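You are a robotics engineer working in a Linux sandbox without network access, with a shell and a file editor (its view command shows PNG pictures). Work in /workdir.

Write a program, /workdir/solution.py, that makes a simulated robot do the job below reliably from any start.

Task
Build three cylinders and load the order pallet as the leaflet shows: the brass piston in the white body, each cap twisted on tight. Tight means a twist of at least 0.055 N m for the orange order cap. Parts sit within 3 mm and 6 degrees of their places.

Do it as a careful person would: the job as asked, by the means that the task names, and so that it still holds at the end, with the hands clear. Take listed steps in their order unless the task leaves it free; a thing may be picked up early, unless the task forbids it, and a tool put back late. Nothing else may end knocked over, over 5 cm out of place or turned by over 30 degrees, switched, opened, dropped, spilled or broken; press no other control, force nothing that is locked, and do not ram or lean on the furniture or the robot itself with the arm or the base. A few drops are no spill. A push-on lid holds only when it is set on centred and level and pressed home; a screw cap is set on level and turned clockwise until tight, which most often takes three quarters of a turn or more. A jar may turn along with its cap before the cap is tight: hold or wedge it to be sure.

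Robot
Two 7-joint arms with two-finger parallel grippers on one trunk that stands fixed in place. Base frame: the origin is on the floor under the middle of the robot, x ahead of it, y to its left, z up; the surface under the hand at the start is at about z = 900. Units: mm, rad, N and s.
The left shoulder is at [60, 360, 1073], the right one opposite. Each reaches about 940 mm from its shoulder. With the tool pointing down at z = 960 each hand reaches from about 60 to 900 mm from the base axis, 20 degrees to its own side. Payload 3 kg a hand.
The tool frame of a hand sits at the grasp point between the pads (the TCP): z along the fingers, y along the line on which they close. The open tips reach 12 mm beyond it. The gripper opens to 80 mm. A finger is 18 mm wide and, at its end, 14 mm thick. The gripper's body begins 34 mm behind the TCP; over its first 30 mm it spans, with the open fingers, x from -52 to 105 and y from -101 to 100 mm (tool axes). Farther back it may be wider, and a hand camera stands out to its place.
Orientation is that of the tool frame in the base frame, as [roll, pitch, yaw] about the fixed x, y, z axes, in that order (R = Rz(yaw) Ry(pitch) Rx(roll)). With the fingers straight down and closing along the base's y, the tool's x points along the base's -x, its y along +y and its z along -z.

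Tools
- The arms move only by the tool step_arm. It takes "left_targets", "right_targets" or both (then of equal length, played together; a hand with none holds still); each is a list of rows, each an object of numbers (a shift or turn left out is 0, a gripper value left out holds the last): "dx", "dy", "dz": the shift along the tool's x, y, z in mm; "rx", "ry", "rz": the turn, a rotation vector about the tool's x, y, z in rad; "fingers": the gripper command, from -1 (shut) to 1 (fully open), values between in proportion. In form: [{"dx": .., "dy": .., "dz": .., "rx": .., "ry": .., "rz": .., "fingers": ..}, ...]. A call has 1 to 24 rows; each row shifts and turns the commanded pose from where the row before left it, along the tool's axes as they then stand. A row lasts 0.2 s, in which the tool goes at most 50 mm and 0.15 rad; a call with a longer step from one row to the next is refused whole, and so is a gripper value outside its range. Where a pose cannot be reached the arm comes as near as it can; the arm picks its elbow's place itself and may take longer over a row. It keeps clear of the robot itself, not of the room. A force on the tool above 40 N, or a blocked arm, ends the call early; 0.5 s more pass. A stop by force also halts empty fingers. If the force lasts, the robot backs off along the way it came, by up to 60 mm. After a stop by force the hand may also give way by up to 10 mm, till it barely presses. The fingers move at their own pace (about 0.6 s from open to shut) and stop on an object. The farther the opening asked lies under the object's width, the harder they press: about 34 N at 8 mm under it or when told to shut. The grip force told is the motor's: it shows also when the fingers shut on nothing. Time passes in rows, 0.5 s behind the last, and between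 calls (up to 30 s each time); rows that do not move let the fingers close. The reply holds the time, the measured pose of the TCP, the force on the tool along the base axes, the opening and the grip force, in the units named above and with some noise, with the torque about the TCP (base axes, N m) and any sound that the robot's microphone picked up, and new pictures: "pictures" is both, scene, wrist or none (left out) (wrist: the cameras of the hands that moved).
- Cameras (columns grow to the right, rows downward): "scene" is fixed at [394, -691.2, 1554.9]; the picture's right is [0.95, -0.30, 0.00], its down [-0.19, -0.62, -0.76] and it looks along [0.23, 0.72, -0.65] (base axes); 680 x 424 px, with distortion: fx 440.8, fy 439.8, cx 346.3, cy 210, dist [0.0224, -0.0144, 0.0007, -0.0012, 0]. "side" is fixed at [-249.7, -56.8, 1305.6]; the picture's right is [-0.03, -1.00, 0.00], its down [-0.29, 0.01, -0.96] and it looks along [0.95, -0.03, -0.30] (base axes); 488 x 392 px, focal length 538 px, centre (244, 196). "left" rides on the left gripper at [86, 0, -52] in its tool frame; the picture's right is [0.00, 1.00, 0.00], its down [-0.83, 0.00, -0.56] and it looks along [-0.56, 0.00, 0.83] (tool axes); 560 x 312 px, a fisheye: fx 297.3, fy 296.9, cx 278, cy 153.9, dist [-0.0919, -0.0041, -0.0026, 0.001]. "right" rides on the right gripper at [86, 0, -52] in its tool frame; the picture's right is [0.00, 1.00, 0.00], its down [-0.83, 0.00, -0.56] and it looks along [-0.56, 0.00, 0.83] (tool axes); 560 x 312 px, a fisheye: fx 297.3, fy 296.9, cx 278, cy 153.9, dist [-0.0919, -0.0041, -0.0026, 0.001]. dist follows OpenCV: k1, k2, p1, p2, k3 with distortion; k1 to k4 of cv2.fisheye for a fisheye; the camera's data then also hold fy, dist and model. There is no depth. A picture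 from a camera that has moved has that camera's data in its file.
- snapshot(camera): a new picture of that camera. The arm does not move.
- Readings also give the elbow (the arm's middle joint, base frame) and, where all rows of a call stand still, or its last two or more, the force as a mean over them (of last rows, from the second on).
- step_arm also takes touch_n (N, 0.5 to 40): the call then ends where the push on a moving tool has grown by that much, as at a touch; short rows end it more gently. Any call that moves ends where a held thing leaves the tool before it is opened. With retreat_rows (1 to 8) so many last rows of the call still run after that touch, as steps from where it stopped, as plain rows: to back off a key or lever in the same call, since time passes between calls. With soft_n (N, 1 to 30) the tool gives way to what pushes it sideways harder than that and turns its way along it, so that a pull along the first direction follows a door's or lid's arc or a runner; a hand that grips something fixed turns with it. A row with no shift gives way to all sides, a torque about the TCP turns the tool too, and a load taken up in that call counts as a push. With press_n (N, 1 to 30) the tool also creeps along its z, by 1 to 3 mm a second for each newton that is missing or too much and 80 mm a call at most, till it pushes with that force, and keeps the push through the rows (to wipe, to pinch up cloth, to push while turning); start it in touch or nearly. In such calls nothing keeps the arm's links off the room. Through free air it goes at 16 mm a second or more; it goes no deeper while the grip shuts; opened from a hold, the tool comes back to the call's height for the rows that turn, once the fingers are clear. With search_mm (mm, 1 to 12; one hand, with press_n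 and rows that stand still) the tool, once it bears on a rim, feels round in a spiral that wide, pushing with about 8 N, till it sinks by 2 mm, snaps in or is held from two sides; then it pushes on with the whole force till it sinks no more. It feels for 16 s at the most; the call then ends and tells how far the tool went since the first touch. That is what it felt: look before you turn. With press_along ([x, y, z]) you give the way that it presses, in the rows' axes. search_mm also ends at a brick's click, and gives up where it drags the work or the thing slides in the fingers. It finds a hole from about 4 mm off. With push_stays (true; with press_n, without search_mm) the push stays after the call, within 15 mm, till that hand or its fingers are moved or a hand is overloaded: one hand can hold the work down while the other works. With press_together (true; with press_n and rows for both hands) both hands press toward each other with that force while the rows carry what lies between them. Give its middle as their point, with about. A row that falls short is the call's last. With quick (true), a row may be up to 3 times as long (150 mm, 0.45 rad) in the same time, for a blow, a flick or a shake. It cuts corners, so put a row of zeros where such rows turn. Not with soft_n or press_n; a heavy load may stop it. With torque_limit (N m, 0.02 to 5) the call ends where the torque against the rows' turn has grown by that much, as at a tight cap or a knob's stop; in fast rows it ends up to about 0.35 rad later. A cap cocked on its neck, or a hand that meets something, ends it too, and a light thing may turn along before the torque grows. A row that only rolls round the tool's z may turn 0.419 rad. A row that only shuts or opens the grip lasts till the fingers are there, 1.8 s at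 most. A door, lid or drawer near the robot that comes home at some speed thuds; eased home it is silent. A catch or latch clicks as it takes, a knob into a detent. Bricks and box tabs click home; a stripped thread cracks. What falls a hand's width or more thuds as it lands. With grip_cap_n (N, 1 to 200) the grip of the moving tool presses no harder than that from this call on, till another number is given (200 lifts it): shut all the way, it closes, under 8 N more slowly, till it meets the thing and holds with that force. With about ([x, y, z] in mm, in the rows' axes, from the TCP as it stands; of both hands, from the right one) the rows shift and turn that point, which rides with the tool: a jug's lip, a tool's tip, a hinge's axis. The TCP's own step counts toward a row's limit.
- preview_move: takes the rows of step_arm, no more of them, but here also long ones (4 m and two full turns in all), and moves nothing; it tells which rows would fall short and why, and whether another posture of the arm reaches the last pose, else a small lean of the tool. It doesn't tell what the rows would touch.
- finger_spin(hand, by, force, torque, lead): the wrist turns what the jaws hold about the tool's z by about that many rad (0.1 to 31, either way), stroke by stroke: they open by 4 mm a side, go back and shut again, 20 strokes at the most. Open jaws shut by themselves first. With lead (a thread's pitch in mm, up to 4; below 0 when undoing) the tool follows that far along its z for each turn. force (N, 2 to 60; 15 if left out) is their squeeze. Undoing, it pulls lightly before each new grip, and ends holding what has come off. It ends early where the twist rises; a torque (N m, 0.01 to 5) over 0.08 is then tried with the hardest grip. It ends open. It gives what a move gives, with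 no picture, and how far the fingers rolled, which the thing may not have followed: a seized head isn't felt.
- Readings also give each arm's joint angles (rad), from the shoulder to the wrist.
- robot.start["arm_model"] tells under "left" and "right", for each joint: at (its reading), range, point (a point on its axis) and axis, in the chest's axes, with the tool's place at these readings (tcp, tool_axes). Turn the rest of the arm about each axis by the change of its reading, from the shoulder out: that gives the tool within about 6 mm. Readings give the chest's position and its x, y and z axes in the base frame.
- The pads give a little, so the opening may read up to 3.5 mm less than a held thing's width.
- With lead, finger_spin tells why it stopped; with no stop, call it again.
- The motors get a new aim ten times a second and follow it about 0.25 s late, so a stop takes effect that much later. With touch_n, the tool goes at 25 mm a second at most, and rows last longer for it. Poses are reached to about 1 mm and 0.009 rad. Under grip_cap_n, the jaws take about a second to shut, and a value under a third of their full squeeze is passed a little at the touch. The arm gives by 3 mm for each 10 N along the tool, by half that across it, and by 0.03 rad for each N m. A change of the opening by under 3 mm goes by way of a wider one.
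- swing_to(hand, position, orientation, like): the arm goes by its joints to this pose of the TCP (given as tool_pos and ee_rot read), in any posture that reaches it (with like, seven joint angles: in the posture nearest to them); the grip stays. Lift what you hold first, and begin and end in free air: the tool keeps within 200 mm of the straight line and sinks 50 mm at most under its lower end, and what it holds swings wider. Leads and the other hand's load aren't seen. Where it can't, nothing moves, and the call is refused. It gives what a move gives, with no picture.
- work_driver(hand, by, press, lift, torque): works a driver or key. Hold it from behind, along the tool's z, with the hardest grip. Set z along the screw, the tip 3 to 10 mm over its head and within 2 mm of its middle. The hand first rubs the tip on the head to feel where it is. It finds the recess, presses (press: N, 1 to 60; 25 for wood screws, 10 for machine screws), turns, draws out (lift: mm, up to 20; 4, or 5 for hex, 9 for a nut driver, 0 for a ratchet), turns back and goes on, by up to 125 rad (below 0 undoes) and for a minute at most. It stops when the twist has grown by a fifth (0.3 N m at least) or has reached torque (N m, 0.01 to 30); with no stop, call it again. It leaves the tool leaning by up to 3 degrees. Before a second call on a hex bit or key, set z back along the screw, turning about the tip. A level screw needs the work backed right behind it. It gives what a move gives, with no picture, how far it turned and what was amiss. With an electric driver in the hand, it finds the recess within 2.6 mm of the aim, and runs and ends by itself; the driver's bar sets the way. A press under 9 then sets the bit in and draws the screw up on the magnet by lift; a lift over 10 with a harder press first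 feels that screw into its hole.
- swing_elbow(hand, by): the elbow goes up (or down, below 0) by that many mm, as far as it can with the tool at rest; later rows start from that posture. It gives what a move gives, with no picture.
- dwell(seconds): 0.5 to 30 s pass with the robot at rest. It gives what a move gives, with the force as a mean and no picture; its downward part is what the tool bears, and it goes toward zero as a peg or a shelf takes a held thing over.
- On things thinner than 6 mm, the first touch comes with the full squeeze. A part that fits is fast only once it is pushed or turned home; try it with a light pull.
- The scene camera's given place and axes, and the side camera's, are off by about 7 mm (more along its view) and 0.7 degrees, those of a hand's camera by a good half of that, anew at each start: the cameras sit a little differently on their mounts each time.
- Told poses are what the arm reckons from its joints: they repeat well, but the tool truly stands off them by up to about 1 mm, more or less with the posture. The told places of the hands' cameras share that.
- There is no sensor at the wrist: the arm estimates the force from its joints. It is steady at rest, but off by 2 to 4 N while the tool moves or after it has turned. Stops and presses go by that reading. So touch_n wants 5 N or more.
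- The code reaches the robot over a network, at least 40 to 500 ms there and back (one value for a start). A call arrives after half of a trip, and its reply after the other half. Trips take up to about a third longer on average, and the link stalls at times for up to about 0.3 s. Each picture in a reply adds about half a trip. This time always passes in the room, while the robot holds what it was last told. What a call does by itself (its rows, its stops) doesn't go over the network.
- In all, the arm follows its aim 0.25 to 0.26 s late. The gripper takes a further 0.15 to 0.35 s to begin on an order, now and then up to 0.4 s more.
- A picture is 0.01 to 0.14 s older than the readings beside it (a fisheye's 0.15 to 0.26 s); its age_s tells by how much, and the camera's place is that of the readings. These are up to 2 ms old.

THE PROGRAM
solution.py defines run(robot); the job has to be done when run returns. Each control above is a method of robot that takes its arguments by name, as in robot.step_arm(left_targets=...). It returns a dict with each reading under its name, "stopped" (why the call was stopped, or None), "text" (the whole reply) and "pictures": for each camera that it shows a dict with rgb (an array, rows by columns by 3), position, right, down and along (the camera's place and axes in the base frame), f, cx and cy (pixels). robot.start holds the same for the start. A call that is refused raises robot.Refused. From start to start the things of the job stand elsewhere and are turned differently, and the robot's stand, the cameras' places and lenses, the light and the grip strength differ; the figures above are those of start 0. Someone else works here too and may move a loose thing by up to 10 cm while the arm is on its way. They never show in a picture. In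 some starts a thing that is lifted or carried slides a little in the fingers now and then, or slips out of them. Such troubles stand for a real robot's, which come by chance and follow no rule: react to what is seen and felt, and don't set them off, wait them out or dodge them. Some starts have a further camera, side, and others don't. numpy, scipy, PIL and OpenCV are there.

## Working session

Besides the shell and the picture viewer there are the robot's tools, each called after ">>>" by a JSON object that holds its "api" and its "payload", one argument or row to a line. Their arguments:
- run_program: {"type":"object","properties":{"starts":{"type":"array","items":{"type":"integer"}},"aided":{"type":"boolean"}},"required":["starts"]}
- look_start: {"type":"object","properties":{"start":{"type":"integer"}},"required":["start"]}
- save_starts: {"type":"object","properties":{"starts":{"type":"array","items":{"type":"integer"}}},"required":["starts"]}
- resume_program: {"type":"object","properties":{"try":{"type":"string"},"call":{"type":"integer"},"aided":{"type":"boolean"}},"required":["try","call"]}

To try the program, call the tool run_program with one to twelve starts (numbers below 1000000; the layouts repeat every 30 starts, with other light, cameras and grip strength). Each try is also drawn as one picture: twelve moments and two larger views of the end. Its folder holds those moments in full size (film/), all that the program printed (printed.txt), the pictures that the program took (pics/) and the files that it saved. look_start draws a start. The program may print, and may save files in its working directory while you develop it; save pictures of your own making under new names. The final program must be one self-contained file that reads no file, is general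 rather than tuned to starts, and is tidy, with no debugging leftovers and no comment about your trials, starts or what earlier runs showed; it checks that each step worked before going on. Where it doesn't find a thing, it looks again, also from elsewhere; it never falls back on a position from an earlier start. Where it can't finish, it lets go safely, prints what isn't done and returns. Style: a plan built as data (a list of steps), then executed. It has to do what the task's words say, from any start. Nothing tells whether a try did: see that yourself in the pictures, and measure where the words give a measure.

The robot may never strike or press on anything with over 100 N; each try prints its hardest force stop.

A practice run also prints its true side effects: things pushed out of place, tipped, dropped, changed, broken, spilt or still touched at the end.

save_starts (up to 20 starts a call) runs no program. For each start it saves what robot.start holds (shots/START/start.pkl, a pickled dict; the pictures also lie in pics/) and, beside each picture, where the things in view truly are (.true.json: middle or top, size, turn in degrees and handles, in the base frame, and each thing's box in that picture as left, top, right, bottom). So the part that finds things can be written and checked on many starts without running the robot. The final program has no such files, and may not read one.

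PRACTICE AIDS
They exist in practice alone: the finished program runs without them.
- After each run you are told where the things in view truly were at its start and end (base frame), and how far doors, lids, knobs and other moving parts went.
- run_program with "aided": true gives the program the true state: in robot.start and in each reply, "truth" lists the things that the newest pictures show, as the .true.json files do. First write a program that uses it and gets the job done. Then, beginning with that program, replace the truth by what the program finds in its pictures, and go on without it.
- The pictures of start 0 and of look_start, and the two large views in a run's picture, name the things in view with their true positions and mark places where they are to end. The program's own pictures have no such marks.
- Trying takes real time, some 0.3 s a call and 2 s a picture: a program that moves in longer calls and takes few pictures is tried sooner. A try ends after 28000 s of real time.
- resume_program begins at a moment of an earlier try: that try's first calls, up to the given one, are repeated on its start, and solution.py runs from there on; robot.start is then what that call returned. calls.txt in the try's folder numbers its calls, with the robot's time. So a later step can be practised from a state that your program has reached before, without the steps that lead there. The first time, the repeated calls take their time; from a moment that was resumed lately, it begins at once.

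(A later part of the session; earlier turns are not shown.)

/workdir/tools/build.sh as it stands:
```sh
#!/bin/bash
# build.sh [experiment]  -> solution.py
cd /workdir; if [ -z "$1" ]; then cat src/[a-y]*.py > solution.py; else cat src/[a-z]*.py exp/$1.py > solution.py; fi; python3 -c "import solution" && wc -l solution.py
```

```bash
cd /workdir
grep -v '^$' runs/015_start0/printed.txt | cut -c1-230
```

```text
   #15 stopped: stopped in row 9 (right hand): the force on the tool changed by as much as was asked; the commanded pose now l
   #16 stopped: stopped in row 3 (right hand): the force on the tool changed by as much as was asked; the commanded pose now l
#16   feel_down: short 9.9 err [-0.43  0.16] F [0.8 0.1 0.2]
   #28 stopped: stopped in row 10 (left hand): the force on the tool changed by as much as was asked; the commanded pose now l
   #29 stopped: stopped in row 4 (left hand): the force on the tool changed by as much as was asked; the commanded pose now li
#29   feel_down: short 8.7 err [-0.11 -0.26] F [0.  0.5 1.7]
#30   set_up: [('right', array([3.18, 2.79, 4.98]), array([-0.14,  0.43,  0.14]), array([0., 0., 0.])), ('left', array([-2.66, -1.65, -2.49]), array([-0.13, -0.13,  0.02]), array([-2.34,  0.7 , -0.3 ])), array([619.14, -29.5 , 941
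#45   survey: [('spring', 0.97, 19, -282), ('spring', 0.97, 54, -151), ('cap', 0.96, -36, -205), ('cap', 0.96, -36, -271), ('red piston', 0.96, 109, -244), ('cap', 0.96, 97, -55), ('red piston', 0.96, -93, -57), ('brass piston', 0
#45 t121 pick> left blue body at [-28.1  300.88   0.  ] cost 0.2 h4 p-0.00 open 54
#46   measure: v33 True [810.89 204.   900.92] lean 0 sh0.93  T blue [810, 203] y-99 t0 z[900, 925]
#47   measure: v34 True [810.99 204.18 901.08] lean 0 sh0.87  T blue [810, 203] y-99 t0 z[900, 925]
#49   feel_down: short 0.0 err [0.25 0.22] F [1.  1.2 0.7]
#50   pick: w39.3 held [ 0.05 -0.34 24.92] ax [0.   0.02] sh0.00
#51   measure_held: v35 held [-0.5  -0.11 25.86] ax [ 1.08 -0.14] sh0.87 w39.3
#51   measure_mouth: v35 pallet [618.58 -29.08 942.72] -45.06 sh0.99 h4 p0.00
#52   measure_held: v36 held [-0.68  0.08 26.28] ax [ 1.31 -0.26] sh0.92 w39.3
#52   measure_mouth: v36 pallet [618.34 -29.28 942.19] -45.12 sh0.98 h4 p-0.02
   #54 stopped: stopped in row 7 (left hand): the force on the tool changed by as much as was asked; the commanded pose now li
#55   feel_down: short 0.0 err [ 0.19 -0.35] F [ 0.3 -0.4  2.4]
#57   place: v37 T blue [554, -47] y-99 t0 z[934, 959]
#57 t142 pick> left white body at [ 43.79 309.73   0.  ] cost 2.7 h-145 p-0.30 open 54
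#58   measure: v38 True [865.97 159.81 901.53] lean 0 sh0.92  T white [865, 160] y42 t0 z[900, 922]
#59   measure: v39 True [866.11 159.52 901.9 ] lean 0 sh0.92  T white [865, 160] y42 t0 z[900, 922]
#61   feel_down: short 0.0 err [-0.01 -0.33] F [-0.9  0.  -0.2]
#62   pick: w39.0 held [-3.41 -0.37 22.61] ax [17.04  0.09] sh0.00
#64   measure_held: v40 held [-1.41  2.15 23.41] ax [17.77  0.15] sh0.83 w39.0
#64   measure_mouth: v40 pallet [618.09 -29.63 942.51] -44.94 sh0.97 h94 p-0.30
#65   measure_held: v41 held [-1.58  1.81 23.57] ax [17.81  0.18] sh0.89 w39.0
#65   measure_mouth: v41 pallet [618.29 -29.93 942.18] -44.76 sh0.93 h94 p-0.31
   #67 stopped: stopped in row 7 (left hand): the force on the tool changed by as much as was asked; the commanded pose now li
#68   feel_down: short 0.0 err [0.46 0.08] F [-0.9  0.6  3.7]
#70   place: v42 T white [601, -94] y-78 t0 z[934, 957]
#70 t171 pick> left green body at [ 30.94 176.     3.9 ] cost 0.0 h4 p-0.00 open 54
#71   measure: v43 True [764.18  73.55 904.55] lean 0 sh0.84  T green [764, 73] y47 t0 z[904, 929]
#72   measure: v44 True [764.28  73.45 904.35] lean 0 sh0.82  T green [764, 73] y47 t0 z[904, 929]
#74   feel_down: short 0.0 err [-0.24  0.26] F [-0.3  0.2  0.3]
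#75   pick: w39.3 held [-0.37 -0.01 24.45] ax [ 0.06 -0.09] sh0.00
#76   measure_held: v45 held [-0.94  0.05 24.47] ax [ 0.92 -0.07] sh0.83 w39.3
#76   measure_mouth: v45 pallet [619.4  -29.06 941.43] -45.00 sh0.97 h4 p-0.00
#77   measure_held: v46 held [-0.87 -0.03 24.34] ax [ 1.08 -0.08] sh0.89 w39.3
#77   measure_mouth: v46 pallet [619.04 -29.49 941.19] -45.04 sh1.00 h4 p-0.01
   #79 stopped: stopped in row 7 (left hand): the force on the tool changed by as much as was asked; the commanded pose now li
#80   feel_down: short 0.0 err [0.54 0.03] F [-0.9  1.1  3.1]
#82   place: v47 T green [682, -12] y47 t0 z[934, 959]
#82 t190 pick> left red piston at [-93.32 -57.05   0.  ] cost 0.0 h4 p-0.00 open 22
#83   measure: v48 True [512.85  -3.92 900.6 ] lean 0 sh0.95  T red [512, -4] y-92 t0 z[900, 921]
#84   measure: v49 True [513.01  -4.55 900.07] lean 0 sh0.92  T red [512, -4] y-92 t0 z[900, 921]
#86   feel_down: short 0.0 err [0.53 0.45] F [0.2 0.2 0.1]
#87   pick: w6.5 held [ 0.07 -0.7  26.03] ax [0.11 0.02] sh0.00
#88   measure_held: v50 held [ 0.01 -0.17 26.09] ax [0.13 0.01] sh0.85 w6.5
#88   measure_mouth: v50 pallet [618.11 -29.35 941.93] -44.98 sh0.94 body [-1.33 -0.1 ] sh0.93 h4 p0.00
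#89   measure_held: v51 held [ 0.13 -0.07 26.02] ax [0.05 0.01] sh0.82 w6.5
#89   measure_mouth: v51 pallet [618.5  -29.64 942.53] -44.94 sh1.00 body [-1.49 -0.29] sh0.88 h4 p0.00
   #91 stopped: stopped in row 9 (left hand): the force on the tool changed by as much as was asked; the commanded pose now li
   #92 stopped: stopped in row 4 (left hand): the force on the tool changed by as much as was asked; the commanded pose now li
#92   feel_down: short 10.6 err [ 0.43 -0.8 ] F [ 0.8 -0.2  1.5]
   #93 stopped: stopped in row 1 (left hand): it sank and bears again, or is held from two sides; the commanded pose is now th
#93   SEARCH ['the left tool went since the first touch: [1.5, 0.7, -11.6]', 'stopped in row 1 (left hand): it sank and bears again, or is held from two sides; the commanded pose is now the measured one']
#95   place: v52 T red [551, -43] y-80 t0 z[937, 958] | blue [550, -43] y-100 t0 z[934, 959]
#95 t213 pick> right brass piston at [ 191.56 -278.8     0.  ] cost 0.6 h-145 p-0.00 open 22
#97   measure: v53 True [ 557.49 -361.28  900.69] lean 0 sh0.72  T brass [557, -362] y174 t0 z[900, 921]
#98   measure: v54 True [ 556.89 -359.93  900.24] lean 0 sh0.44  T brass [557, -362] y174 t0 z[900, 921]
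#100   feel_down: short 0.0 err [0.11 0.33] F [-0.9  0.6  0.2]
#101   pick: w6.5 held [-0.05  0.38 25.96] ax [ 0.   -0.09] sh0.00
#103   measure_held: v55 held [ 0.43  0.39 26.21] ax [ 0.02 -0.09] sh0.48 w6.5
#103   measure_mouth: v55 pallet [615.39 -27.39 941.9 ] -46.43 sh0.94 body [0.44 0.47] sh0.84 h5 p0.00
#104   measure_held: v56 held [-1.5   0.45 26.36] ax [ 0.61 -0.08] sh0.75 w6.5
#104   measure_mouth: v56 pallet [615.15 -27.01 941.93] -46.50 sh0.98 body [0.31 0.53] sh0.81 h4 p0.00
   #106 stopped: stopped in row 6 (right hand): the force on the tool changed by as much as was asked; the commanded pose now l
   #107 stopped: stopped in row 3 (right hand): the force on the tool changed by as much as was asked; the commanded pose now l
#107   feel_down: short 12.4 err [0.11 0.35] F [-0.1 -0.8  0.5]
   #108 stopped: stopped in row 1 (right hand): it sank and bears again, or is held from two sides; the commanded pose is now t
#108   SEARCH ['the right tool went since the first touch: [1.3, 0.2, -12.8]', 'stopped in row 1 (right hand): it sank and bears again, or is held from two sides; the commanded pose is now the measured one']
#110   place: v57 T white [594, -87] y-83 t0 z[934, 957] | brass [595, -86] y-33 t0 z[937, 958]
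#110 t252 pick> right red piston at [ 109.66 -244.44    0.  ] cost 0.0 h4 p-0.00 open 22
#111   measure: v58 True [ 524.28 -279.68  900.7 ] lean 0 sh0.80  T red [523, -280] y92 t0 z[900, 921]
#112   measure: v59 True [ 524.95 -280.42  900.24] lean 0 sh0.91  T red [523, -280] y92 t0 z[900, 921]
#114   feel_down: short 0.0 err [0.25 0.02] F [ 0.8 -1.5  0.2]
#115   pick: w6.5 held [ 0.23 -0.22 25.96] ax [-0.11  0.09] sh0.00
#116   measure_held: v60 held [ 0.54  0.4  26.05] ax [-0.07  0.07] sh0.62 w6.5
#116   measure_mouth: v60 pallet [615.58 -23.68 942.01] -47.20 sh0.88 body [ 0.31 -0.09] sh0.82 h4 p-0.00
#117   measure_held: v61 held [ 1.08  0.54 25.94] ax [-0.19  0.07] sh0.77 w6.5
#117   measure_mouth: v61 pallet [615.38 -23.62 941.36] -47.15 sh0.98 body [ 0.15 -0.1 ] sh0.85 h4 p-0.00
#119   feel_down: short 0.0 err [-0.12  0.3 ] F [ 0.3 -0.7  3.3]
#121   place: v62 T green [680, -9] y44 t0 z[934, 959] | red [679, -9] y92 t0 z[937, 958]
#121 t268 pick> right spring at [  54.54 -151.14    3.9 ] cost 0.0 h-15 p-0.00 open 28
#122   measure: v63 True [ 550.92 -174.54  904.64] lean 0 sh1.00  T black [549, -175] y-14 t0 z[904, 918]
#123   measure: v64 True [ 550.7  -174.26  903.83] lean 0 sh0.85  T black [549, -175] y-14 t0 z[904, 918]
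#125   feel_down: short 0.0 err [0.3  0.36] F [-2.2 -0.6  1.2]
#126   pick: w14.0 held [-0.16 -0.43 19.77] ax [ 0.   -0.03] sh0.00
#127   measure_held: v65 held [-0.87  0.65 19.46] ax [ 0.17 -0.05] sh0.91 w14.0
#127   measure_mouth: v65 pallet [614.89 -23.34 942.12] -47.14 sh1.00 body [-1.04  0.55] sh0.92 h0 p0.00
#128   measure_held: v66 held [-1.34  0.73 19.36] ax [ 0.18 -0.05] sh0.39 w14.0
#128   measure_mouth: v66 pallet [615.37 -23.14 942.06] -47.05 sh1.00 body [-1.07  0.5 ] sh0.84 h0 p0.00
   #130 stopped: stopped in row 6 (right hand): the force on the tool changed by as much as was asked; the commanded pose now l
#131   feel_down: short 0.0 err [0.3  0.01] F [ 0.3 -0.3  0.6]
#133   place: v67 T red [551, -39] y-80 t0 z[937, 958] | blue [550, -38] y-100 t0 z[934, 959] | black [551, -40] y5 t0 z[942, 956]
#133 t288 pick> right spring at [  19.55 -282.71    3.9 ] cost 0.4 h84 p-0.00 open 28
#134   measure: v68 True [ 434.68 -242.85  904.59] lean 0 sh1.00  T black [433, -243] y-142 t0 z[904, 918]
#135   measure: v69 True [ 434.85 -242.68  904.58] lean 0 sh0.93  T black [433, -243] y-142 t0 z[904, 918]
#137   feel_down: short 0.0 err [ 0.15 -0.12] F [-1.   0.3  0. ]
#138   pick: w14.0 held [ 0.04  0.18 19.92] ax [0.   0.02] sh0.00
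#139   measure_held: v70 held [ 0.42  0.57 20.07] ax [-0.04  0.02] sh0.73 w14.0
#139   measure_mouth: v70 pallet [615.42 -24.1  941.59] -46.95 sh0.94 body [-0.68 -0.31] sh0.82 h-5 p0.00
#140   measure_held: v71 held [ 0.03  0.72 20.42] ax [-0.05  0.01] sh0.87 w14.0
#140   measure_mouth: v71 pallet [615.32 -23.28 941.9 ] -47.02 sh0.93 body [-0.96 -0.25] sh0.81 h-5 p0.00
   #142 stopped: stopped in row 6 (right hand): the force on the tool changed by as much as was asked; the commanded pose now l
#143   feel_down: short 0.0 err [ 0.39 -0.11] F [-1.2 -1.3  0.9]
#145   place: v72 T black [594, -87] y126 t0 z[942, 956] | white [594, -87] y-84 t0 z[934, 957] | brass [595, -87] y-34 t0 z[937, 958]
#145 t309 pick> right spring at [  69.39 -275.85    3.9 ] cost 1.5 h4 p-0.00 open 28
#146   measure: v73 True [ 473.28 -273.67  904.63] lean 0 sh1.00  T black [472, -273] y51 t0 z[904, 918]
#147   measure: v74 True [ 473.53 -273.63  904.35] lean 0 sh0.95  T black [472, -273] y51 t0 z[904, 918]
#149   feel_down: short 0.0 err [-0.23  0.53] F [-0.2 -1.   1.8]
#150   pick: w14.0 held [-0.54 -0.25 19.85] ax [ 0.06 -0.03] sh0.00
#151   measure_held: v75 held [-1.49  0.68 20.11] ax [ 0.   -0.05] sh0.73 w14.0
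#151   measure_mouth: v75 pallet [615.48 -23.86 941.99] -47.13 sh0.98 body [ 0.27 -0.01] sh0.83 h4 p-0.00
#152   measure_held: v76 held [-3.19  0.55 19.9 ] ax [-0.03 -0.05] sh0.55 w14.0
#152   measure_mouth: v76 pallet [615.75 -23.75 941.63] -47.11 sh0.95 body [ 0.18 -0.03] sh0.85 h4 p-0.00
   #154 stopped: stopped in row 6 (right hand): the force on the tool changed by as much as was asked; the commanded pose now l
   #155 stopped: stopped in row 3 (right hand): the force on the tool changed by as much as was asked; the commanded pose now l
#155   feel_down: short 5.3 err [0.23 0.23] F [-0.3  0.8  1.1]
   #156 stopped: stopped in row 1 (right hand): it sank and bears again, or is held from two sides; the commanded pose is now t
#156   SEARCH ['the right tool went since the first touch: [-0.5, -1.1, -6.1]', 'stopped in row 1 (right hand): it sank and bears again, or is held from two sides; the commanded pose is now the measured one']
#158   place: v77 T green [680, -9] y45 t0 z[934, 959] | black [680, -10] y58 t0 z[942, 956] | red [679, -9] y95 t0 z[937, 958]
#158 t334 pick> right cap at [ 97.48 -55.49   0.  ] cost 1.0 h14 p-0.00 open 54
#159   measure: v78 True [ 648.24 -136.28  901.43] lean 5 sh1.00  T orange [647, -137] y-141 t0 z[900, 908]
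#159   pick raised the cap has to be gripped in another way
setback, load the cap (blue pocket): the cap has to be gripped in another way
#159 t343 pick> right cap at [ 95.94 -55.18   0.53] cost 0.7 h-5 p-0.08 open 54
#160   measure: v79 True [ 648.07 -136.6   901.53] lean 5 sh1.00  T orange [647, -137] y-141 t0 z[900, 908]
#161   measure: v80 True [ 648.16 -136.59  901.55] lean 5 sh0.88  T orange [647, -137] y-141 t0 z[900, 908]
#163   feel_down: short 0.0 err [0.45 0.27] F [ 0.  -0.7  0.7]
#164   pick: w38.2 held [ 0.04 -0.54 17.72] ax [-0.01  0.06] sh0.00
   #165 stopped: stopped in row 9 (right hand): the held thing left the tool; the commanded pose is now the measured one
#165   place raised stopped in row 9 (right hand): the held thing left the tool; the commanded pose 
setback, load the cap (blue pocket): stopped in row 9 (right hand): the held thing left the tool; the commanded pose is now the measured one
#166   seek: [('cap', 0.96, -16, -22)]
#166 t361 pick> right cap at [ -36.36 -205.46    3.9 ] cost 1.0 h-5 p-0.00 open 46
#167   measure: v82 True [ 448.33 -150.27  904.15] lean 0 sh0.91  T orange [447, -150] y45 t0 z[904, 912]
#168   measure: v83 True [ 448.55 -150.68  903.82] lean 0 sh0.93  T orange [447, -150] y45 t0 z[904, 912]
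#170   feel_down: short 0.0 err [-0.45  0.58] F [-0.5  0.9 -0.2]
#171   pick: w38.5 held [-0.68 -0.01 16.89] ax [-0.17 -0.09] sh0.00
#172   measure_held: v84 held [-0.96  0.89 16.83] ax [ 0.25 -0.1 ] sh0.90 w38.5
#172   measure_mouth: v84 pallet [615.17 -23.46 941.87] -47.09 sh0.97 body [-1.09  0.7 ] sh0.86 h-5 p0.00
#173   measure_held: v85 held [-0.49  0.66 16.67] ax [ 0.34 -0.11] sh0.90 w38.5
#173   measure_mouth: v85 pallet [615.27 -23.14 941.7 ] -47.05 sh0.97 body [-1.18  0.54] sh0.72 h-5 p-0.00
   #175 stopped: stopped in row 6 (right hand): the force on the tool changed by as much as was asked; the commanded pose now l
   #176 stopped: stopped in row 3 (right hand): the force on the tool changed by as much as was asked; the commanded pose now l
#176   feel_down: short 4.3 err [-0.54  0.41] F [0.7 0.3 0.8]
#178   place: v86 T red [551, -38] y-81 t0 z[937, 958] | blue [550, -38] y-100 t0 z[934, 959] | black [551, -40] y5 t0 z[942, 956] | orange [549, -36] y45 t1 z[959, 968]
#180   measure_mouth: v87 pallet [615.9  -23.1  942.33] -47.19 sh0.88 body [-0.33  0.47] sh0.45 h-124 p0.00
   #182 stopped: stopped in row 7 (right hand): the force on the tool changed by as much as was asked; the commanded pose now l
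   #183 stopped: stopped in row 4 (right hand): the force on the tool changed by as much as was asked; the commanded pose now l
#183   feel_down: short 6.4 err [-0.3   0.68] F [-1.   1.2  1. ]
#185   feel_down: short 0.0 err [-0.03 -0.37] F [-1.6 -0.1  0.8]
#186   grip_cap: right stroke 2.1 raised 3.4 w38.2 h-125 p-0.00 T red [551, -39] y-80 t0 z[937, 958] | blue [550, -38] y-100 t0 z[934, 959] | black [552, -40] y5 t0 z[942, 956] | orange [549, -36] y46 t1 z[959, 968]
< truncated lines 157-173 >
... lie flat on its body
#204   measure_mouth: v91 pallet [615.45 -23.3  942.82] -47.06 sh0.99 body [0.42 0.05] sh0.35 h-125 p-0.00
   #206 stopped: stopped in row 8 (right hand): the force on the tool changed by as much as was asked; the commanded pose now l
#207   feel_down: short 0.0 err [0.29 0.44] F [-0.2 -0.6  4. ]
#207   grip_cap raised the cap does not lie flat on its body
#207   tighten raised the cap does not lie flat on its body
setback, tighten the cap (blue pocket): the cap does not lie flat on its body
#208   measure_mouth: v92 pallet [615.33 -23.15 942.25] -47.13 sh0.97 body [0.34 0.12] sh0.35 h-124 p0.00
   #210 stopped: stopped in row 8 (right hand): the force on the tool changed by as much as was asked; the commanded pose now l
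   #211 stopped: stopped in row 2 (right hand): the force on the tool changed by as much as was asked; the commanded pose now l
#211   feel_down: short 3.1 err [ 0.62 -0.15] F [ 0.8 -0.1  0.8]
#213   feel_down: short 0.0 err [0.03 0.29] F [ 0.9 -1.5  1.5]
#214   grip_cap: right stroke 2.1 raised 0.1 w38.2 h-124 p-0.00 T red [550, -38] y-111 t0 z[937, 959] | blue [550, -38] y-127 t0 z[934, 960] | black [550, -38] y-19 t0 z[942, 957] | orange [550, -38] y-70 t0 z[956, 964]
#215   twist: 1.2 z 972.0 Tz 0.13
#234   tighten: twist -0.011 T red [550, -37] y-141 t0 z[937, 958] | blue [550, -37] y-157 t0 z[934, 959] | black [549, -38] y-49 t0 z[942, 956] | orange [550, -37] y-137 t0 z[955, 964]
#235   measure_mouth: v95 pallet [616.57 -22.35 942.15] -48.22 sh0.82 body [0.11 0.3 ] sh0.35 h-125 p0.00
   #237 stopped: stopped in row 8 (right hand): the force on the tool changed by as much as was asked; the commanded pose now l
#238   feel_down: short 0.0 err [0.28 0.74] F [-1.3 -0.4  5.6]
#238   grip_cap raised the cap does not lie flat on its body
#238   tighten raised the cap does not lie flat on its body
setback, tighten the cap (blue pocket): the cap does not lie flat on its body
#239   measure_mouth: v96 pallet [616.45 -22.3  942.3 ] -47.88 sh0.95 body [0.33 0.14] sh0.30 h-125 p-0.00
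   #241 stopped: stopped in row 8 (right hand): the force on the tool changed by as much as was asked; the commanded pose now l
   #242 stopped: stopped in row 2 (right hand): the force on the tool changed by as much as was asked; the commanded pose now l
#242   feel_down: short 2.7 err [0.39 0.27] F [0.1 0.5 1. ]
#244   feel_down: short 0.0 err [ 0.26 -0.57] F [-1.2 -0.6  0.4]
#245   grip_cap: right stroke 2.1 raised -0.3 w38.2 h-125 p0.00 T red [550, -37] y-141 t0 z[937, 958] | blue [551, -37] y-158 t0 z[934, 960] | black [549, -38] y-49 t0 z[942, 956] | orange [551, -37] y-137 t0 z[955, 964]
#246   twist: 1.2 z 971.8 Tz 0.32
   #255 stopped: stopped in row 1 (right hand): the force on the tool passed its limit at 40 N (the readings are from after the
#265   tighten: twist 0.110 T red [550, -36] y149 t0 z[937, 958] | blue [551, -36] y134 t0 z[934, 959] | black [549, -36] y-118 t0 z[942, 956] | orange [551, -36] y155 t0 z[955, 964]
#265 t510 pick> right cap at [ -36.43 -271.39    3.9 ] cost 2.7 h4 p-0.00 open 54
#266   measure: v99 True [ 401.87 -197.36  904.08] lean 0 sh0.96  T orange [400, -197] y45 t0 z[904, 912]
#266   pick raised the cap has to be gripped in another way
setback, load the cap (white pocket): the cap has to be gripped in another way
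#266 t522 pick> right cap at [-16.52 -22.78  40.73] cost 3.0 h84 p-0.10 open 54
#267   measure: v100 True [594.33 -30.73 941.84] lean 0 sh0.80  T orange [593, -32] y74 t0 z[941, 949]
#268   measure: v101 True [594.37 -30.9  941.45] lean 0 sh0.76  T orange [593, -32] y74 t0 z[941, 949]
#270   feel_down: short 0.0 err [ 0.02 -0.36] F [-1.6  0.4 -0.1]
#271   pick: w38.2 held [-0.74  0.28 16.96] ax [5.78 0.02] sh0.00
#272   measure_held: v102 held [-0.64  0.56 17.39] ax [ 4.98 -0.  ] sh1.00 w38.2
#272   measure_mouth: v102 pallet [616.94 -22.15 942.47] -48.19 sh0.99 body [-0.7  -0.09] sh0.81 h-5 p-0.10
#273   measure_held: v103 held [-0.76  0.87 17.26] ax [ 5.32 -0.06] sh1.00 w38.2
#273   measure_mouth: v103 pallet [617.38 -21.9  941.84] -48.16 sh0.99 body [-1.01 -0.02] sh0.60 h-5 p-0.09
   #275 stopped: stopped in row 6 (right hand): the force on the tool changed by as much as was asked; the commanded pose now l
#276   feel_down: short 0.0 err [ 0.7  -0.07] F [ 0.  -0.3  4.7]
#278   place: v104 T black [595, -84] y125 t0 z[942, 956] | white [595, -84] y-85 t0 z[934, 957] | brass [596, -84] y-35 t0 z[937, 958] | orange [595, -84] y-16 t0 z[953, 962]
#280   measure_mouth: v105 pallet [617.11 -21.94 941.93] -48.60 sh0.97 body [-0.1   0.12] sh0.20 h-125 p0.00
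   #282 stopped: stopped in row 8 (right hand): the force on the tool changed by as much as was asked; the commanded pose now l
   #283 stopped: stopped in row 2 (right hand): the force on the tool changed by as much as was asked; the commanded pose now l
#283   feel_down: short 3.9 err [ 0.38 -0.08] F [0.1 0.1 0.2]
#285   feel_down: short 0.0 err [-0.76 -0.77] F [ 0.3 -0.3  1.6]
#286   grip_cap: right stroke 1.4 raised 0.9 w38.2 h-125 p0.00 T black [596, -85] y125 t0 z[942, 956] | white [596, -85] y-85 t0 z[934, 957] | brass [596, -85] y-35 t0 z[937, 958] | orange [596, -85] y-16 t0 z[953, 962]
#287   twist: 1.2 z 970.5 Tz 0.08
#306   tighten: twist 0.064 T black [596, -84] y93 t0 z[942, 956] | white [596, -84] y-118 t0 z[934, 957] | brass [597, -84] y-68 t0 z[937, 958] | orange [596, -84] y-85 t0 z[953, 961]
#307   measure_mouth: v108 pallet [617.16 -20.69 941.69] -48.34 sh0.93 body [0.18 0.02] sh0.10 h-125 p-0.00
#309   feel_down: short 0.0 err [0.52 0.47] F [-1.3 -1.3  3.4]
#309   grip_cap raised the cap does not lie flat on its body
#309   tighten raised the cap does not lie flat on its body
setback, tighten the cap (white pocket): the cap does not lie flat on its body
#311   measure_mouth: v109 pallet [617.85 -21.26 941.87] -48.40 sh0.91 body [-0.28  0.44] sh0.15 h-125 p-0.00
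   #313 stopped: stopped in row 8 (right hand): the force on the tool changed by as much as was asked; the commanded pose now l
#314   feel_down: short 0.0 err [0.07 0.18] F [-1.3 -0.9  5.5]
#314   grip_cap raised the cap does not lie flat on its body
#314   tighten raised the cap does not lie flat on its body
setback, tighten the cap (white pocket): the cap does not lie flat on its body
#316   measure_mouth: v110 pallet [617.55 -21.53 941.82] -48.45 sh0.98 body [ 0.77 -0.27] sh0.20 h-125 p-0.00
#318   feel_down: short 0.0 err [-0.01  0.59] F [-2.6 -2.1  1.8]
#318   grip_cap raised the cap does not lie flat on its body
#318   tighten raised the cap does not lie flat on its body
setback, tighten the cap (white pocket): the cap does not lie flat on its body
#320   measure_mouth: v111 pallet [617.71 -21.22 941.83] -48.39 sh0.94 body [-0.21  0.25] sh0.20 h-125 p0.00
   #322 stopped: stopped in row 8 (right hand): the force on the tool changed by as much as was asked; the commanded pose now l
   #323 stopped: stopped in row 2 (right hand): the force on the tool changed by as much as was asked; the commanded pose now l
#323   feel_down: short 3.6 err [0.4  0.17] F [-0.4 -0.2  0.6]
#325   feel_down: short 0.0 err [0.1  0.27] F [ 0.8  0.4 -1.1]
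#326   grip_cap: right stroke 2.1 raised 0.6 w38.5 h-125 p-0.01 T black [596, -84] y92 t0 z[942, 957] | white [596, -84] y-118 t0 z[934, 957] | brass [597, -84] y-68 t0 z[938, 959] | orange [596, -84] y-85 t0 z[953, 962]
#327   twist: 1.2 z 969.3 Tz 0.20
#346   tighten: twist 0.068 T black [596, -85] y25 t0 z[942, 956] | white [597, -84] y174 t0 z[934, 957] | brass [597, -85] y-135 t0 z[937, 958] | orange [597, -84] y-153 t0 z[953, 961]
#347   measure_mouth: v114 pallet [619.39 -20.63 941.73] -48.35 sh0.96 body [ 0.75 -0.26] sh0.20 h-124 p-0.00
   #349 stopped: stopped in row 8 (right hand): the force on the tool changed by as much as was asked; the commanded pose now l
#350   feel_down: short 0.0 err [0.42 0.64] F [-1.1 -0.5  5.4]
#350   grip_cap raised the cap does not lie flat on its body
#350   tighten raised the cap does not lie flat on its body
setback, tighten the cap (white pocket): the cap does not lie flat on its body
#352   measure_mouth: v115 pallet [619.25 -20.69 941.65] -48.24 sh0.98 body [ 0.28 -0.19] sh0.10 h-124 p-0.00
   #354 stopped: stopped in row 8 (right hand): the force on the tool changed by as much as was asked; the commanded pose now l
   #355 stopped: stopped in row 2 (right hand): the force on the tool changed by as much as was asked; the commanded pose now l
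#355   feel_down: short 3.8 err [0.26 0.66] F [-0.5  0.1  0.1]
#357   feel_down: short 0.0 err [0.03 0.38] F [-0.6  0.2  2.4]
#358   grip_cap: right stroke 2.1 raised 0.8 w38.2 h-125 p-0.00 T black [596, -84] y25 t0 z[942, 956] | white [597, -84] y174 t0 z[934, 957] | brass [597, -85] y-135 t0 z[937, 958] | orange [597, -84] y-153 t0 z[953, 961]
   #359 stopped: stopped in row 5 (right hand): the force on the tool passed its limit at 40 N (the readings are from after the
#359   twist raised stopped in row 5 (right hand): the force on the tool passed its limit at 40 N (t
#359   tighten raised stopped in row 5 (right hand): the force on the tool passed its limit at 40 N (t
setback, tighten the cap (white pocket): stopped in row 5 (right hand): the force on the tool passed its limit at 40 N (the readings are from after the stop); the commanded pose is now the measured one
#359 t665 pick> right cap at [ -35.65 -272.24    3.18] cost 4.0 h44 p-0.10 open 46
#361   measure: v117 True [ 402.13 -196.49  904.09] lean 0 sh1.00  T orange [400, -197] y45 t0 z[904, 912]
#362   measure: v118 True [ 402.03 -196.66  903.7 ] lean 0 sh0.92  T orange [400, -197] y45 t0 z[904, 912]
#364   feel_down: short 0.0 err [0.08 0.76] F [-1.  -0.9  1. ]
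#365   pick: w38.5 held [-0.48 -0.73 17.35] ax [ 5.78 -0.09] sh0.00
#366   measure_held: v119 held [-0.43  0.88 17.05] ax [ 6.19 -0.05] sh0.88 w38.5
#366   measure_mouth: v119 pallet [620.   -21.   942.49] -47.99 sh0.91 body [0.02 0.55] sh0.87 h0 p-0.10
#367   measure_held: v120 held [-0.3   1.2  16.82] ax [ 5.85 -0.04] sh0.88 w38.5
#367   measure_mouth: v120 pallet [620.18 -20.9  942.33] -47.96 sh0.94 body [0.02 0.56] sh0.74 h0 p-0.11
#369   feel_down: short 0.0 err [ 0.3  -0.29] F [1.4 1.  1.7]
#371   place: v121 T green [684, -7] y44 t0 z[934, 959] | black [684, -8] y58 t0 z[942, 956] | red [683, -7] y94 t0 z[937, 958] | orange [684, -7] y1 t0 z[956, 964]
#373   measure_mouth: v122 pallet [619.86 -20.88 942.32] -48.24 sh0.87 body [0.11 0.29] sh0.35 h-115 p-0.00
   #375 stopped: stopped in row 8 (right hand): the force on the tool changed by as much as was asked; the commanded pose now l
#376   feel_down: short 0.0 err [0.2  0.42] F [-0.4 -0.7  5.4]
#376   grip_cap raised the cap does not lie flat on its body
#376   tighten raised the cap does not lie flat on its body
setback, tighten the cap (green pocket): the cap does not lie flat on its body
#378   measure_mouth: v123 pallet [619.58 -20.48 942.21] -48.13 sh0.88 body [-0.14  0.36] sh0.30 h-115 p-0.00
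   #380 stopped: stopped in row 8 (right hand): the force on the tool changed by as much as was asked; the commanded pose now l
   #381 stopped: stopped in row 2 (right hand): the force on the tool changed by as much as was asked; the commanded pose now l
#381   feel_down: short 3.7 err [0.17 0.08] F [0.2 0.9 1. ]
#383   feel_down: short 0.0 err [0.7  0.53] F [ 0.  -1.2  0.1]
#384   grip_cap: right stroke 3.5 raised 0.7 w38.2 h-115 p-0.00 T green [684, -8] y45 t0 z[934, 959] | black [685, -9] y58 t0 z[942, 956] | red [684, -9] y94 t0 z[937, 958] | orange [684, -8] y1 t0 z[956, 964]
#385   twist: 1.2 z 972.2 Tz 0.17
#404   tighten: twist -0.049 T green [683, -7] y17 t0 z[934, 959] | black [683, -9] y27 t0 z[942, 956] | red [683, -8] y67 t0 z[937, 958] | orange [683, -7] y-63 t0 z[955, 964]
#405   measure_mouth: v126 pallet [620.64 -22.   942.07] -47.99 sh0.84 body [0.15 0.24] sh0.35 h-114 p-0.00
   #407 stopped: stopped in row 8 (right hand): the force on the tool changed by as much as was asked; the commanded pose now l
#408   feel_down: short 0.0 err [0.28 0.05] F [-1.  -0.8  5.1]
#408   grip_cap raised the cap does not lie flat on its body
#408   tighten raised the cap does not lie flat on its body
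setback, tighten the cap (green pocket): the cap does not lie flat on its body
#410   measure_mouth: v127 pallet [619.96 -20.83 942.5 ] -48.02 sh0.89 body [0.23 0.06] sh0.35 h-115 p-0.00
#412   feel_down: short 0.0 err [ 0.72 -0.31] F [ 0.  -0.4  4.6]
#412   grip_cap raised the cap does not lie flat on its body
#412   tighten raised the cap does not lie flat on its body
setback, tighten the cap (green pocket): the cap does not lie flat on its body
#413   measure_mouth: v128 pallet [619.61 -19.79 942.55] -47.86 sh0.87 body [0.21 0.28] sh0.40 h-114 p-0.00
#415   feel_down: short 0.0 err [ 0.86 -0.11] F [ 0.3 -1.4  3.7]
#415   grip_cap raised the cap does not lie flat on its body
#415   tighten raised the cap does not lie flat on its body
setback, tighten the cap (green pocket): the cap does not lie flat on its body
#416   measure_mouth: v129 pallet [619.86 -19.04 942.24] -48.03 sh0.90 body [-0.04  0.24] sh0.30 h-114 p0.00
   #418 stopped: stopped in row 8 (right hand): the force on the tool changed by as much as was asked; the commanded pose now l
#419   feel_down: short 0.0 err [ 0.24 -0.68] F [-0.5  0.1  4.9]
#419   grip_cap raised the cap does not lie flat on its body
#419   tighten raised the cap does not lie flat on its body
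setback, tighten the cap (green pocket): the cap does not lie flat on its body
#420   measure_mouth: v130 pallet [620.16 -20.28 942.12] -48.14 sh0.86 body [-0.12  0.1 ] sh0.30 h-115 p-0.00
   #422 stopped: stopped in row 8 (right hand): the force on the tool changed by as much as was asked; the commanded pose now l
#423   feel_down: short 0.0 err [0.   0.08] F [-1.1  0.1  4.1]
#423   grip_cap raised the cap does not lie flat on its body
#423   tighten raised the cap does not lie flat on its body
setback, tighten the cap (green pocket): the cap does not lie flat on its body
#423 t766 pick> left data carrier at [-28.77 199.49   3.9 ] cost 1.7 h4 p-0.00 open 54
#426   measure: v131 True [739.29 132.39 903.99] lean 0 sh0.95  T data [738, 132] y-135 t0 z[904, 922]
#427   measure: v132 True [739.81 131.84 903.21] lean 0 sh0.91  T data [738, 132] y-135 t0 z[904, 922]
#429   feel_down: short 0.0 err [0.73 0.47] F [ 0.5 -0.2  0.5]
#430   pick: w38.7 held [ 0.22 -0.84 21.49] ax [0.11 0.03] sh0.00
#431   measure_held: v133 held [ 0.28  0.17 21.28] ax [-0.6   0.03] sh0.70 w38.7
#431   measure_mouth: v133 pallet [620.11 -19.68 941.45] -48.04 sh0.97 h4 p-0.00
#432   measure_held: v134 held [ 0.33 -0.19 20.9 ] ax [-0.64  0.02] sh0.91 w38.7
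#432   measure_mouth: v134 pallet [619.6  -19.83 942.29] -48.02 sh0.99 h4 p0.01
#434   feel_down: short 0.0 err [ 0.32 -0.06] F [ 0.9 -3.1  0.1]
#436   place: v135 T data [639, 43] y-135 t0 z[934, 953]
not done: tighten the cap (white pocket); tighten the cap (green pocket)
END t 794.5 437
```

View /workdir/runs/015_start0/film.png

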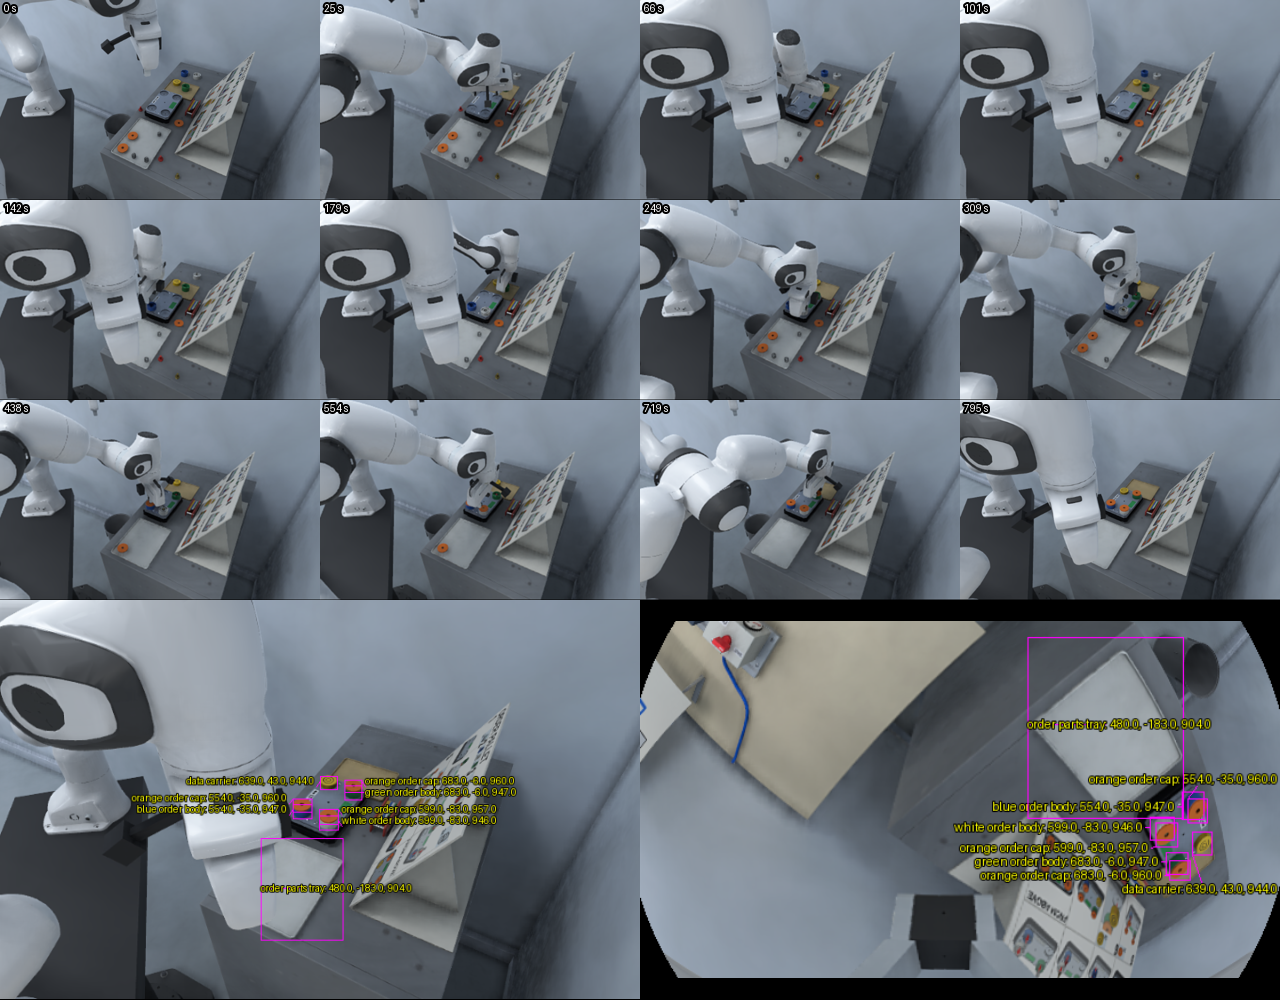

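```bash
cd /workdir && grep -v '^$' runs/015_start3/printed.txt | grep -v 'changed by as much' | grep -E 'pick>|SEARCH|setback|twist|grip_cap:|stopped|set_up|measure_held' | cut -c1-150 | head -90
```

```text
#14   set_up: [('left', array([ 2.85,  3.08, -3.45]), array([ 0.23,  0.7 , -0.34]), array([0., 0., 0.])), array([408.92, 367.77, 941.3 ])]
#20 t50 pick> left blue body at [ 50.81 135.19   3.9 ] cost 0.1 h39 p-0.00 open 54
#26   measure_held: v19 held [ 0.2   1.41 25.37] ax [ 0.92 -0.09] sh0.80 w39.1
#27   measure_held: v20 held [ 0.25  1.59 25.23] ax [ 1.17 -0.37] sh0.82 w39.1
#31 t74 pick> left white body at [ 71.3  292.91   0.  ] cost 0.0 h0 p-0.00 open 54
#37   measure_held: v24 held [-0.06  1.6  24.43] ax [ 0.28 -0.08] sh0.67 w38.9
#38   measure_held: v25 held [-0.    1.49 24.29] ax [ 0.24 -0.1 ] sh0.66 w38.9
   #42 stopped: stopped in row 1 (left hand): it sank and bears again, or is held from two sides; the commanded pose is now th
#42   SEARCH ['the left tool went since the first touch: [1.6, -0.4, -6.8]', 'stopped in row 1 (left hand): it sank and bears again, or is held from t
#44 t100 pick> left green body at [-29.69 135.31   3.9 ] cost 0.1 h49 p-0.00 open 54
#50   measure_held: v29 held [ 0.02  1.32 25.11] ax [ 1.11 -0.06] sh0.83 w39.1
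#51   measure_held: v30 held [ 0.03  1.17 24.8 ] ax [ 1.33 -0.09] sh0.85 w39.1
#56 t118 pick> left red piston at [ 123.18 -280.41    0.  ] cost 0.0 h0 p-0.00 open 22
#62   measure_held: v34 held [-0.32  1.24 26.69] ax [ 0.24 -0.14] sh0.79 w6.4
#63   measure_held: v35 held [-0.53  1.44 26.66] ax [ 0.2  -0.08] sh0.80 w6.4
   #67 stopped: stopped in row 1 (left hand): it sank and bears again, or is held from two sides; the commanded pose is now th
#67   SEARCH ['the left tool went since the first touch: [2.0, 1.4, -12.0]', 'stopped in row 1 (left hand): it sank and bears again, or is held from t
#69 t144 pick> left brass piston at [-90.4  24.5   0. ] cost 1.5 h-10 p-0.20 open 22
#75   measure_held: v39 held [-3.71  1.12 25.57] ax [12.19  0.01] sh0.60 w6.4
#76   measure_held: v40 held [-3.91  1.74 25.77] ax [12.4   0.08] sh0.74 w6.4
   #80 stopped: stopped in row 1 (left hand): it sank and bears again, or is held from two sides; the commanded pose is now th
#80   SEARCH ['the left tool went since the first touch: [1.8, 1.5, -10.0]', 'stopped in row 1 (left hand): it sank and bears again, or is held from t
#82 t168 pick> left red piston at [ -93.01 -235.3     0.  ] cost 0.1 h0 p-0.00 open 22
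#88   measure_held: v44 held [-0.63  1.52 26.38] ax [0.06 0.13] sh0.62 w6.4
#89   measure_held: v45 held [ 0.09  1.4  26.34] ax [-0.22  0.18] sh0.77 w6.4
   #93 stopped: stopped in row 1 (left hand): it sank and bears again, or is held from two sides; the commanded pose is now th
#93   SEARCH ['the left tool went since the first touch: [-0.7, 0.8, -10.7]', 'stopped in row 1 (left hand): it sank and bears again, or is held from 
#95 t193 pick> left spring at [ 110.9 -133.1    0. ] cost 0.0 h0 p-0.00 open 28
#101   measure_held: v49 held [-1.04  0.81 19.91] ax [0.21 0.05] sh0.82 w13.6
#102   measure_held: v50 held [-1.16  1.35 20.07] ax [0.25 0.04] sh0.69 w13.6
#107 t211 pick> left spring at [  29.99 -151.2     3.9 ] cost 0.1 h-30 p-0.00 open 28
#113   measure_held: v54 held [-1.35  0.94 20.25] ax [ 0.29 -0.11] sh0.83 w13.9
#114   measure_held: v55 held [-1.53  1.03 20.27] ax [ 0.22 -0.1 ] sh0.68 w13.9
#119 t228 pick> left spring at [ -93.51 -282.3     0.  ] cost 0.2 h0 p-0.00 open 28
#125   measure_held: v59 held [-0.81  1.32 20.6 ] ax [-0.14 -0.09] sh0.63 w13.9
#126   measure_held: v60 held [-1.73  1.57 20.71] ax [-0.18 -0.08] sh0.73 w13.9
#131 t246 pick> left cap at [  57.09 -263.7     3.9 ] cost 2.5 h0 p-0.00 open 54
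setback, load the cap (blue pocket): the cap has to be gripped in another way
#132 t254 pick> left cap at [ -35.61 -272.3     3.9 ] cost 2.7 h0 p-0.00 open 54
setback, load the cap (blue pocket): the cap has to be gripped in another way
#133 t262 pick> left cap at [ -38.51 -154.1     3.9 ] cost 2.7 h29 p-0.00 open 54
setback, load the cap (blue pocket): the cap has to be gripped in another way
#134 t268 pick> left cap at [  56.52 -264.32    3.13] cost 3.1 h29 p-0.00 open 46
#140   measure_held: v67 held [ 0.53  1.65 16.21] ax [ 0.47 -0.25] sh0.93 w38.6
#141   measure_held: v68 held [ 0.87  1.36 16.  ] ax [ 0.68 -0.26] sh0.98 w38.6
#153   grip_cap: left stroke 2.1 raised 3.9 w38.3 h59 p-0.00 T red [368, 307] y176 t0 z[937, 958] | black [370, 307] y163 t0 z[942, 956] | blue [368, 
#154   twist: 0.2 z 976.4 Tz -0.06
#155   twist: 0.2 z 976.2 Tz 0.03
#156   twist: 0.2 z 976.1 Tz 0.03
#157   twist: 0.2 z 976.0 Tz -0.07
#158   twist: 0.2 z 975.9 Tz -0.05
#159   twist: 0.2 z 976.1 Tz -0.03
#160   twist: 0.2 z 976.2 Tz -0.03
#161   twist: 0.2 z 976.1 Tz -0.07
#162   twist: 0.2 z 975.9 Tz -0.16
#163   twist: 0.2 z 975.7 Tz -0.03
#165   tighten: twist 0.000 T red [367, 308] y164 t0 z[937, 958] | black [368, 307] y151 t0 z[942, 956] | blue [367, 308] y-64 t0 z[934, 959] | orange
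#173   grip_cap: left stroke 2.1 raised 0.1 w38.3 h60 p-0.00 T red [367, 307] y164 t0 z[937, 958] | black [368, 307] y150 t0 z[942, 956] | blue [368, 
#174   twist: 1.2 z 971.4 Tz 0.00
#193   tighten: twist 0.086 T red [367, 306] y135 t0 z[937, 958] | black [367, 306] y121 t0 z[942, 956] | blue [367, 307] y-93 t0 z[934, 959] | orange
#193 t354 pick> left cap at [ -38.68 -153.91    3.16] cost 4.0 h39 p-0.10 open 46
#199   measure_held: v78 held [ 0.7   1.69 17.6 ] ax [ 5.48 -0.07] sh0.95 w38.0
#200   measure_held: v79 held [ 0.69  1.25 17.37] ax [ 5.57 -0.11] sh1.00 w38.0
#212   grip_cap: left stroke 2.1 raised 0.6 w38.6 h59 p-0.00 T white [433, 307] y171 t0 z[934, 957] | brass [433, 307] y76 t0 z[937, 959] | black [433
#213   twist: 1.2 z 969.7 Tz -0.04
#232   tighten: twist -0.008 T white [434, 308] y137 t0 z[934, 957] | brass [434, 308] y43 t0 z[937, 958] | black [434, 308] y106 t0 z[942, 956] | ora
#239   grip_cap: left stroke 2.1 raised 0.1 w38.0 h59 p0.00 T white [434, 307] y137 t0 z[934, 957] | brass [434, 308] y43 t0 z[937, 958] | black [434,
#240   twist: 1.2 z 969.0 Tz 0.16
#259   tighten: twist 0.018 T white [434, 308] y67 t0 z[934, 957] | brass [435, 309] y-28 t0 z[937, 958] | black [435, 309] y35 t0 z[942, 956] | orang
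#266   grip_cap: left stroke 2.1 raised 0.4 w38.3 h59 p-0.00 T white [434, 308] y67 t0 z[934, 957] | brass [435, 308] y-28 t0 z[937, 958] | black [435
#267   twist: 1.2 z 968.9 Tz 0.07
#286   tighten: twist 0.011 T white [435, 307] y1 t0 z[934, 957] | brass [436, 307] y-94 t0 z[937, 958] | black [436, 307] y-31 t0 z[942, 956] | orang
#293   grip_cap: left stroke 2.1 raised 0.1 w38.0 h60 p0.00 T white [435, 307] y1 t0 z[934, 957] | brass [435, 307] y-92 t0 z[937, 958] | black [436, 
   #294 stopped: stopped in row 6 (left hand): the force on the tool passed its limit at 40 N (the readings are from after the 
#294   twist raised stopped in row 6 (left hand): the force on the tool passed its limit at 40 N (th
#294   tighten raised stopped in row 6 (left hand): the force on the tool passed its limit at 40 N (th
setback, tighten the cap (white pocket): stopped in row 6 (left hand): the force on the tool passed its limit at 40 N (the readings are from after the
#301   grip_cap: left stroke 2.1 raised 0.1 w38.3 h59 p-0.00 T white [436, 308] y-24 t0 z[934, 957] | brass [435, 308] y-115 t0 z[938, 959] | black [4
#302   twist: 1.2 z 968.8 Tz 0.21
#321   tighten: twist 0.006 T white [438, 308] y-93 t0 z[934, 957] | brass [438, 308] y176 t0 z[937, 958] | black [438, 308] y-123 t0 z[942, 956] | or
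#328   grip_cap: left stroke 2.1 raised 0.2 w38.0 h59 p-0.00 T white [437, 309] y-93 t0 z[934, 957] | brass [438, 309] y176 t0 z[937, 958] | black [43
#329   twist: 1.2 z 968.8 Tz 0.27
#348   tighten: twist 0.046 T white [440, 308] y-160 t0 z[934, 957] | brass [440, 307] y109 t0 z[937, 958] | black [439, 307] y170 t0 z[942, 956] | or
#355   grip_cap: left stroke 2.1 raised 0.3 w38.3 h59 p0.00 T white [439, 308] y-160 t0 z[934, 957] | brass [438, 309] y107 t0 z[937, 959] | black [43
#356   twist: 1.2 z 968.8 Tz 0.31
#375   tighten: twist 0.122 T white [441, 308] y132 t0 z[934, 957] | brass [441, 309] y38 t0 z[937, 958] | black [441, 309] y100 t0 z[942, 956] | oran
#375 t609 pick> left cap at [ -35.41 -272.22    3.1 ] cost 4.1 h39 p-0.10 open 46
#381   measure_held: v103 held [ 0.28  1.05 16.72] ax [ 6.24 -0.15] sh0.76 w38.6
#382   measure_held: v104 held [ 0.66  1.31 16.49] ax [ 6.09 -0.1 ] sh0.81 w38.6
#394   grip_cap: left stroke 3.5 raised 0.5 w38.3 h39 p-0.00 T green [438, 423] y-137 t0 z[934, 960] | red [437, 423] y-70 t0 z[937, 959] | black [436
```

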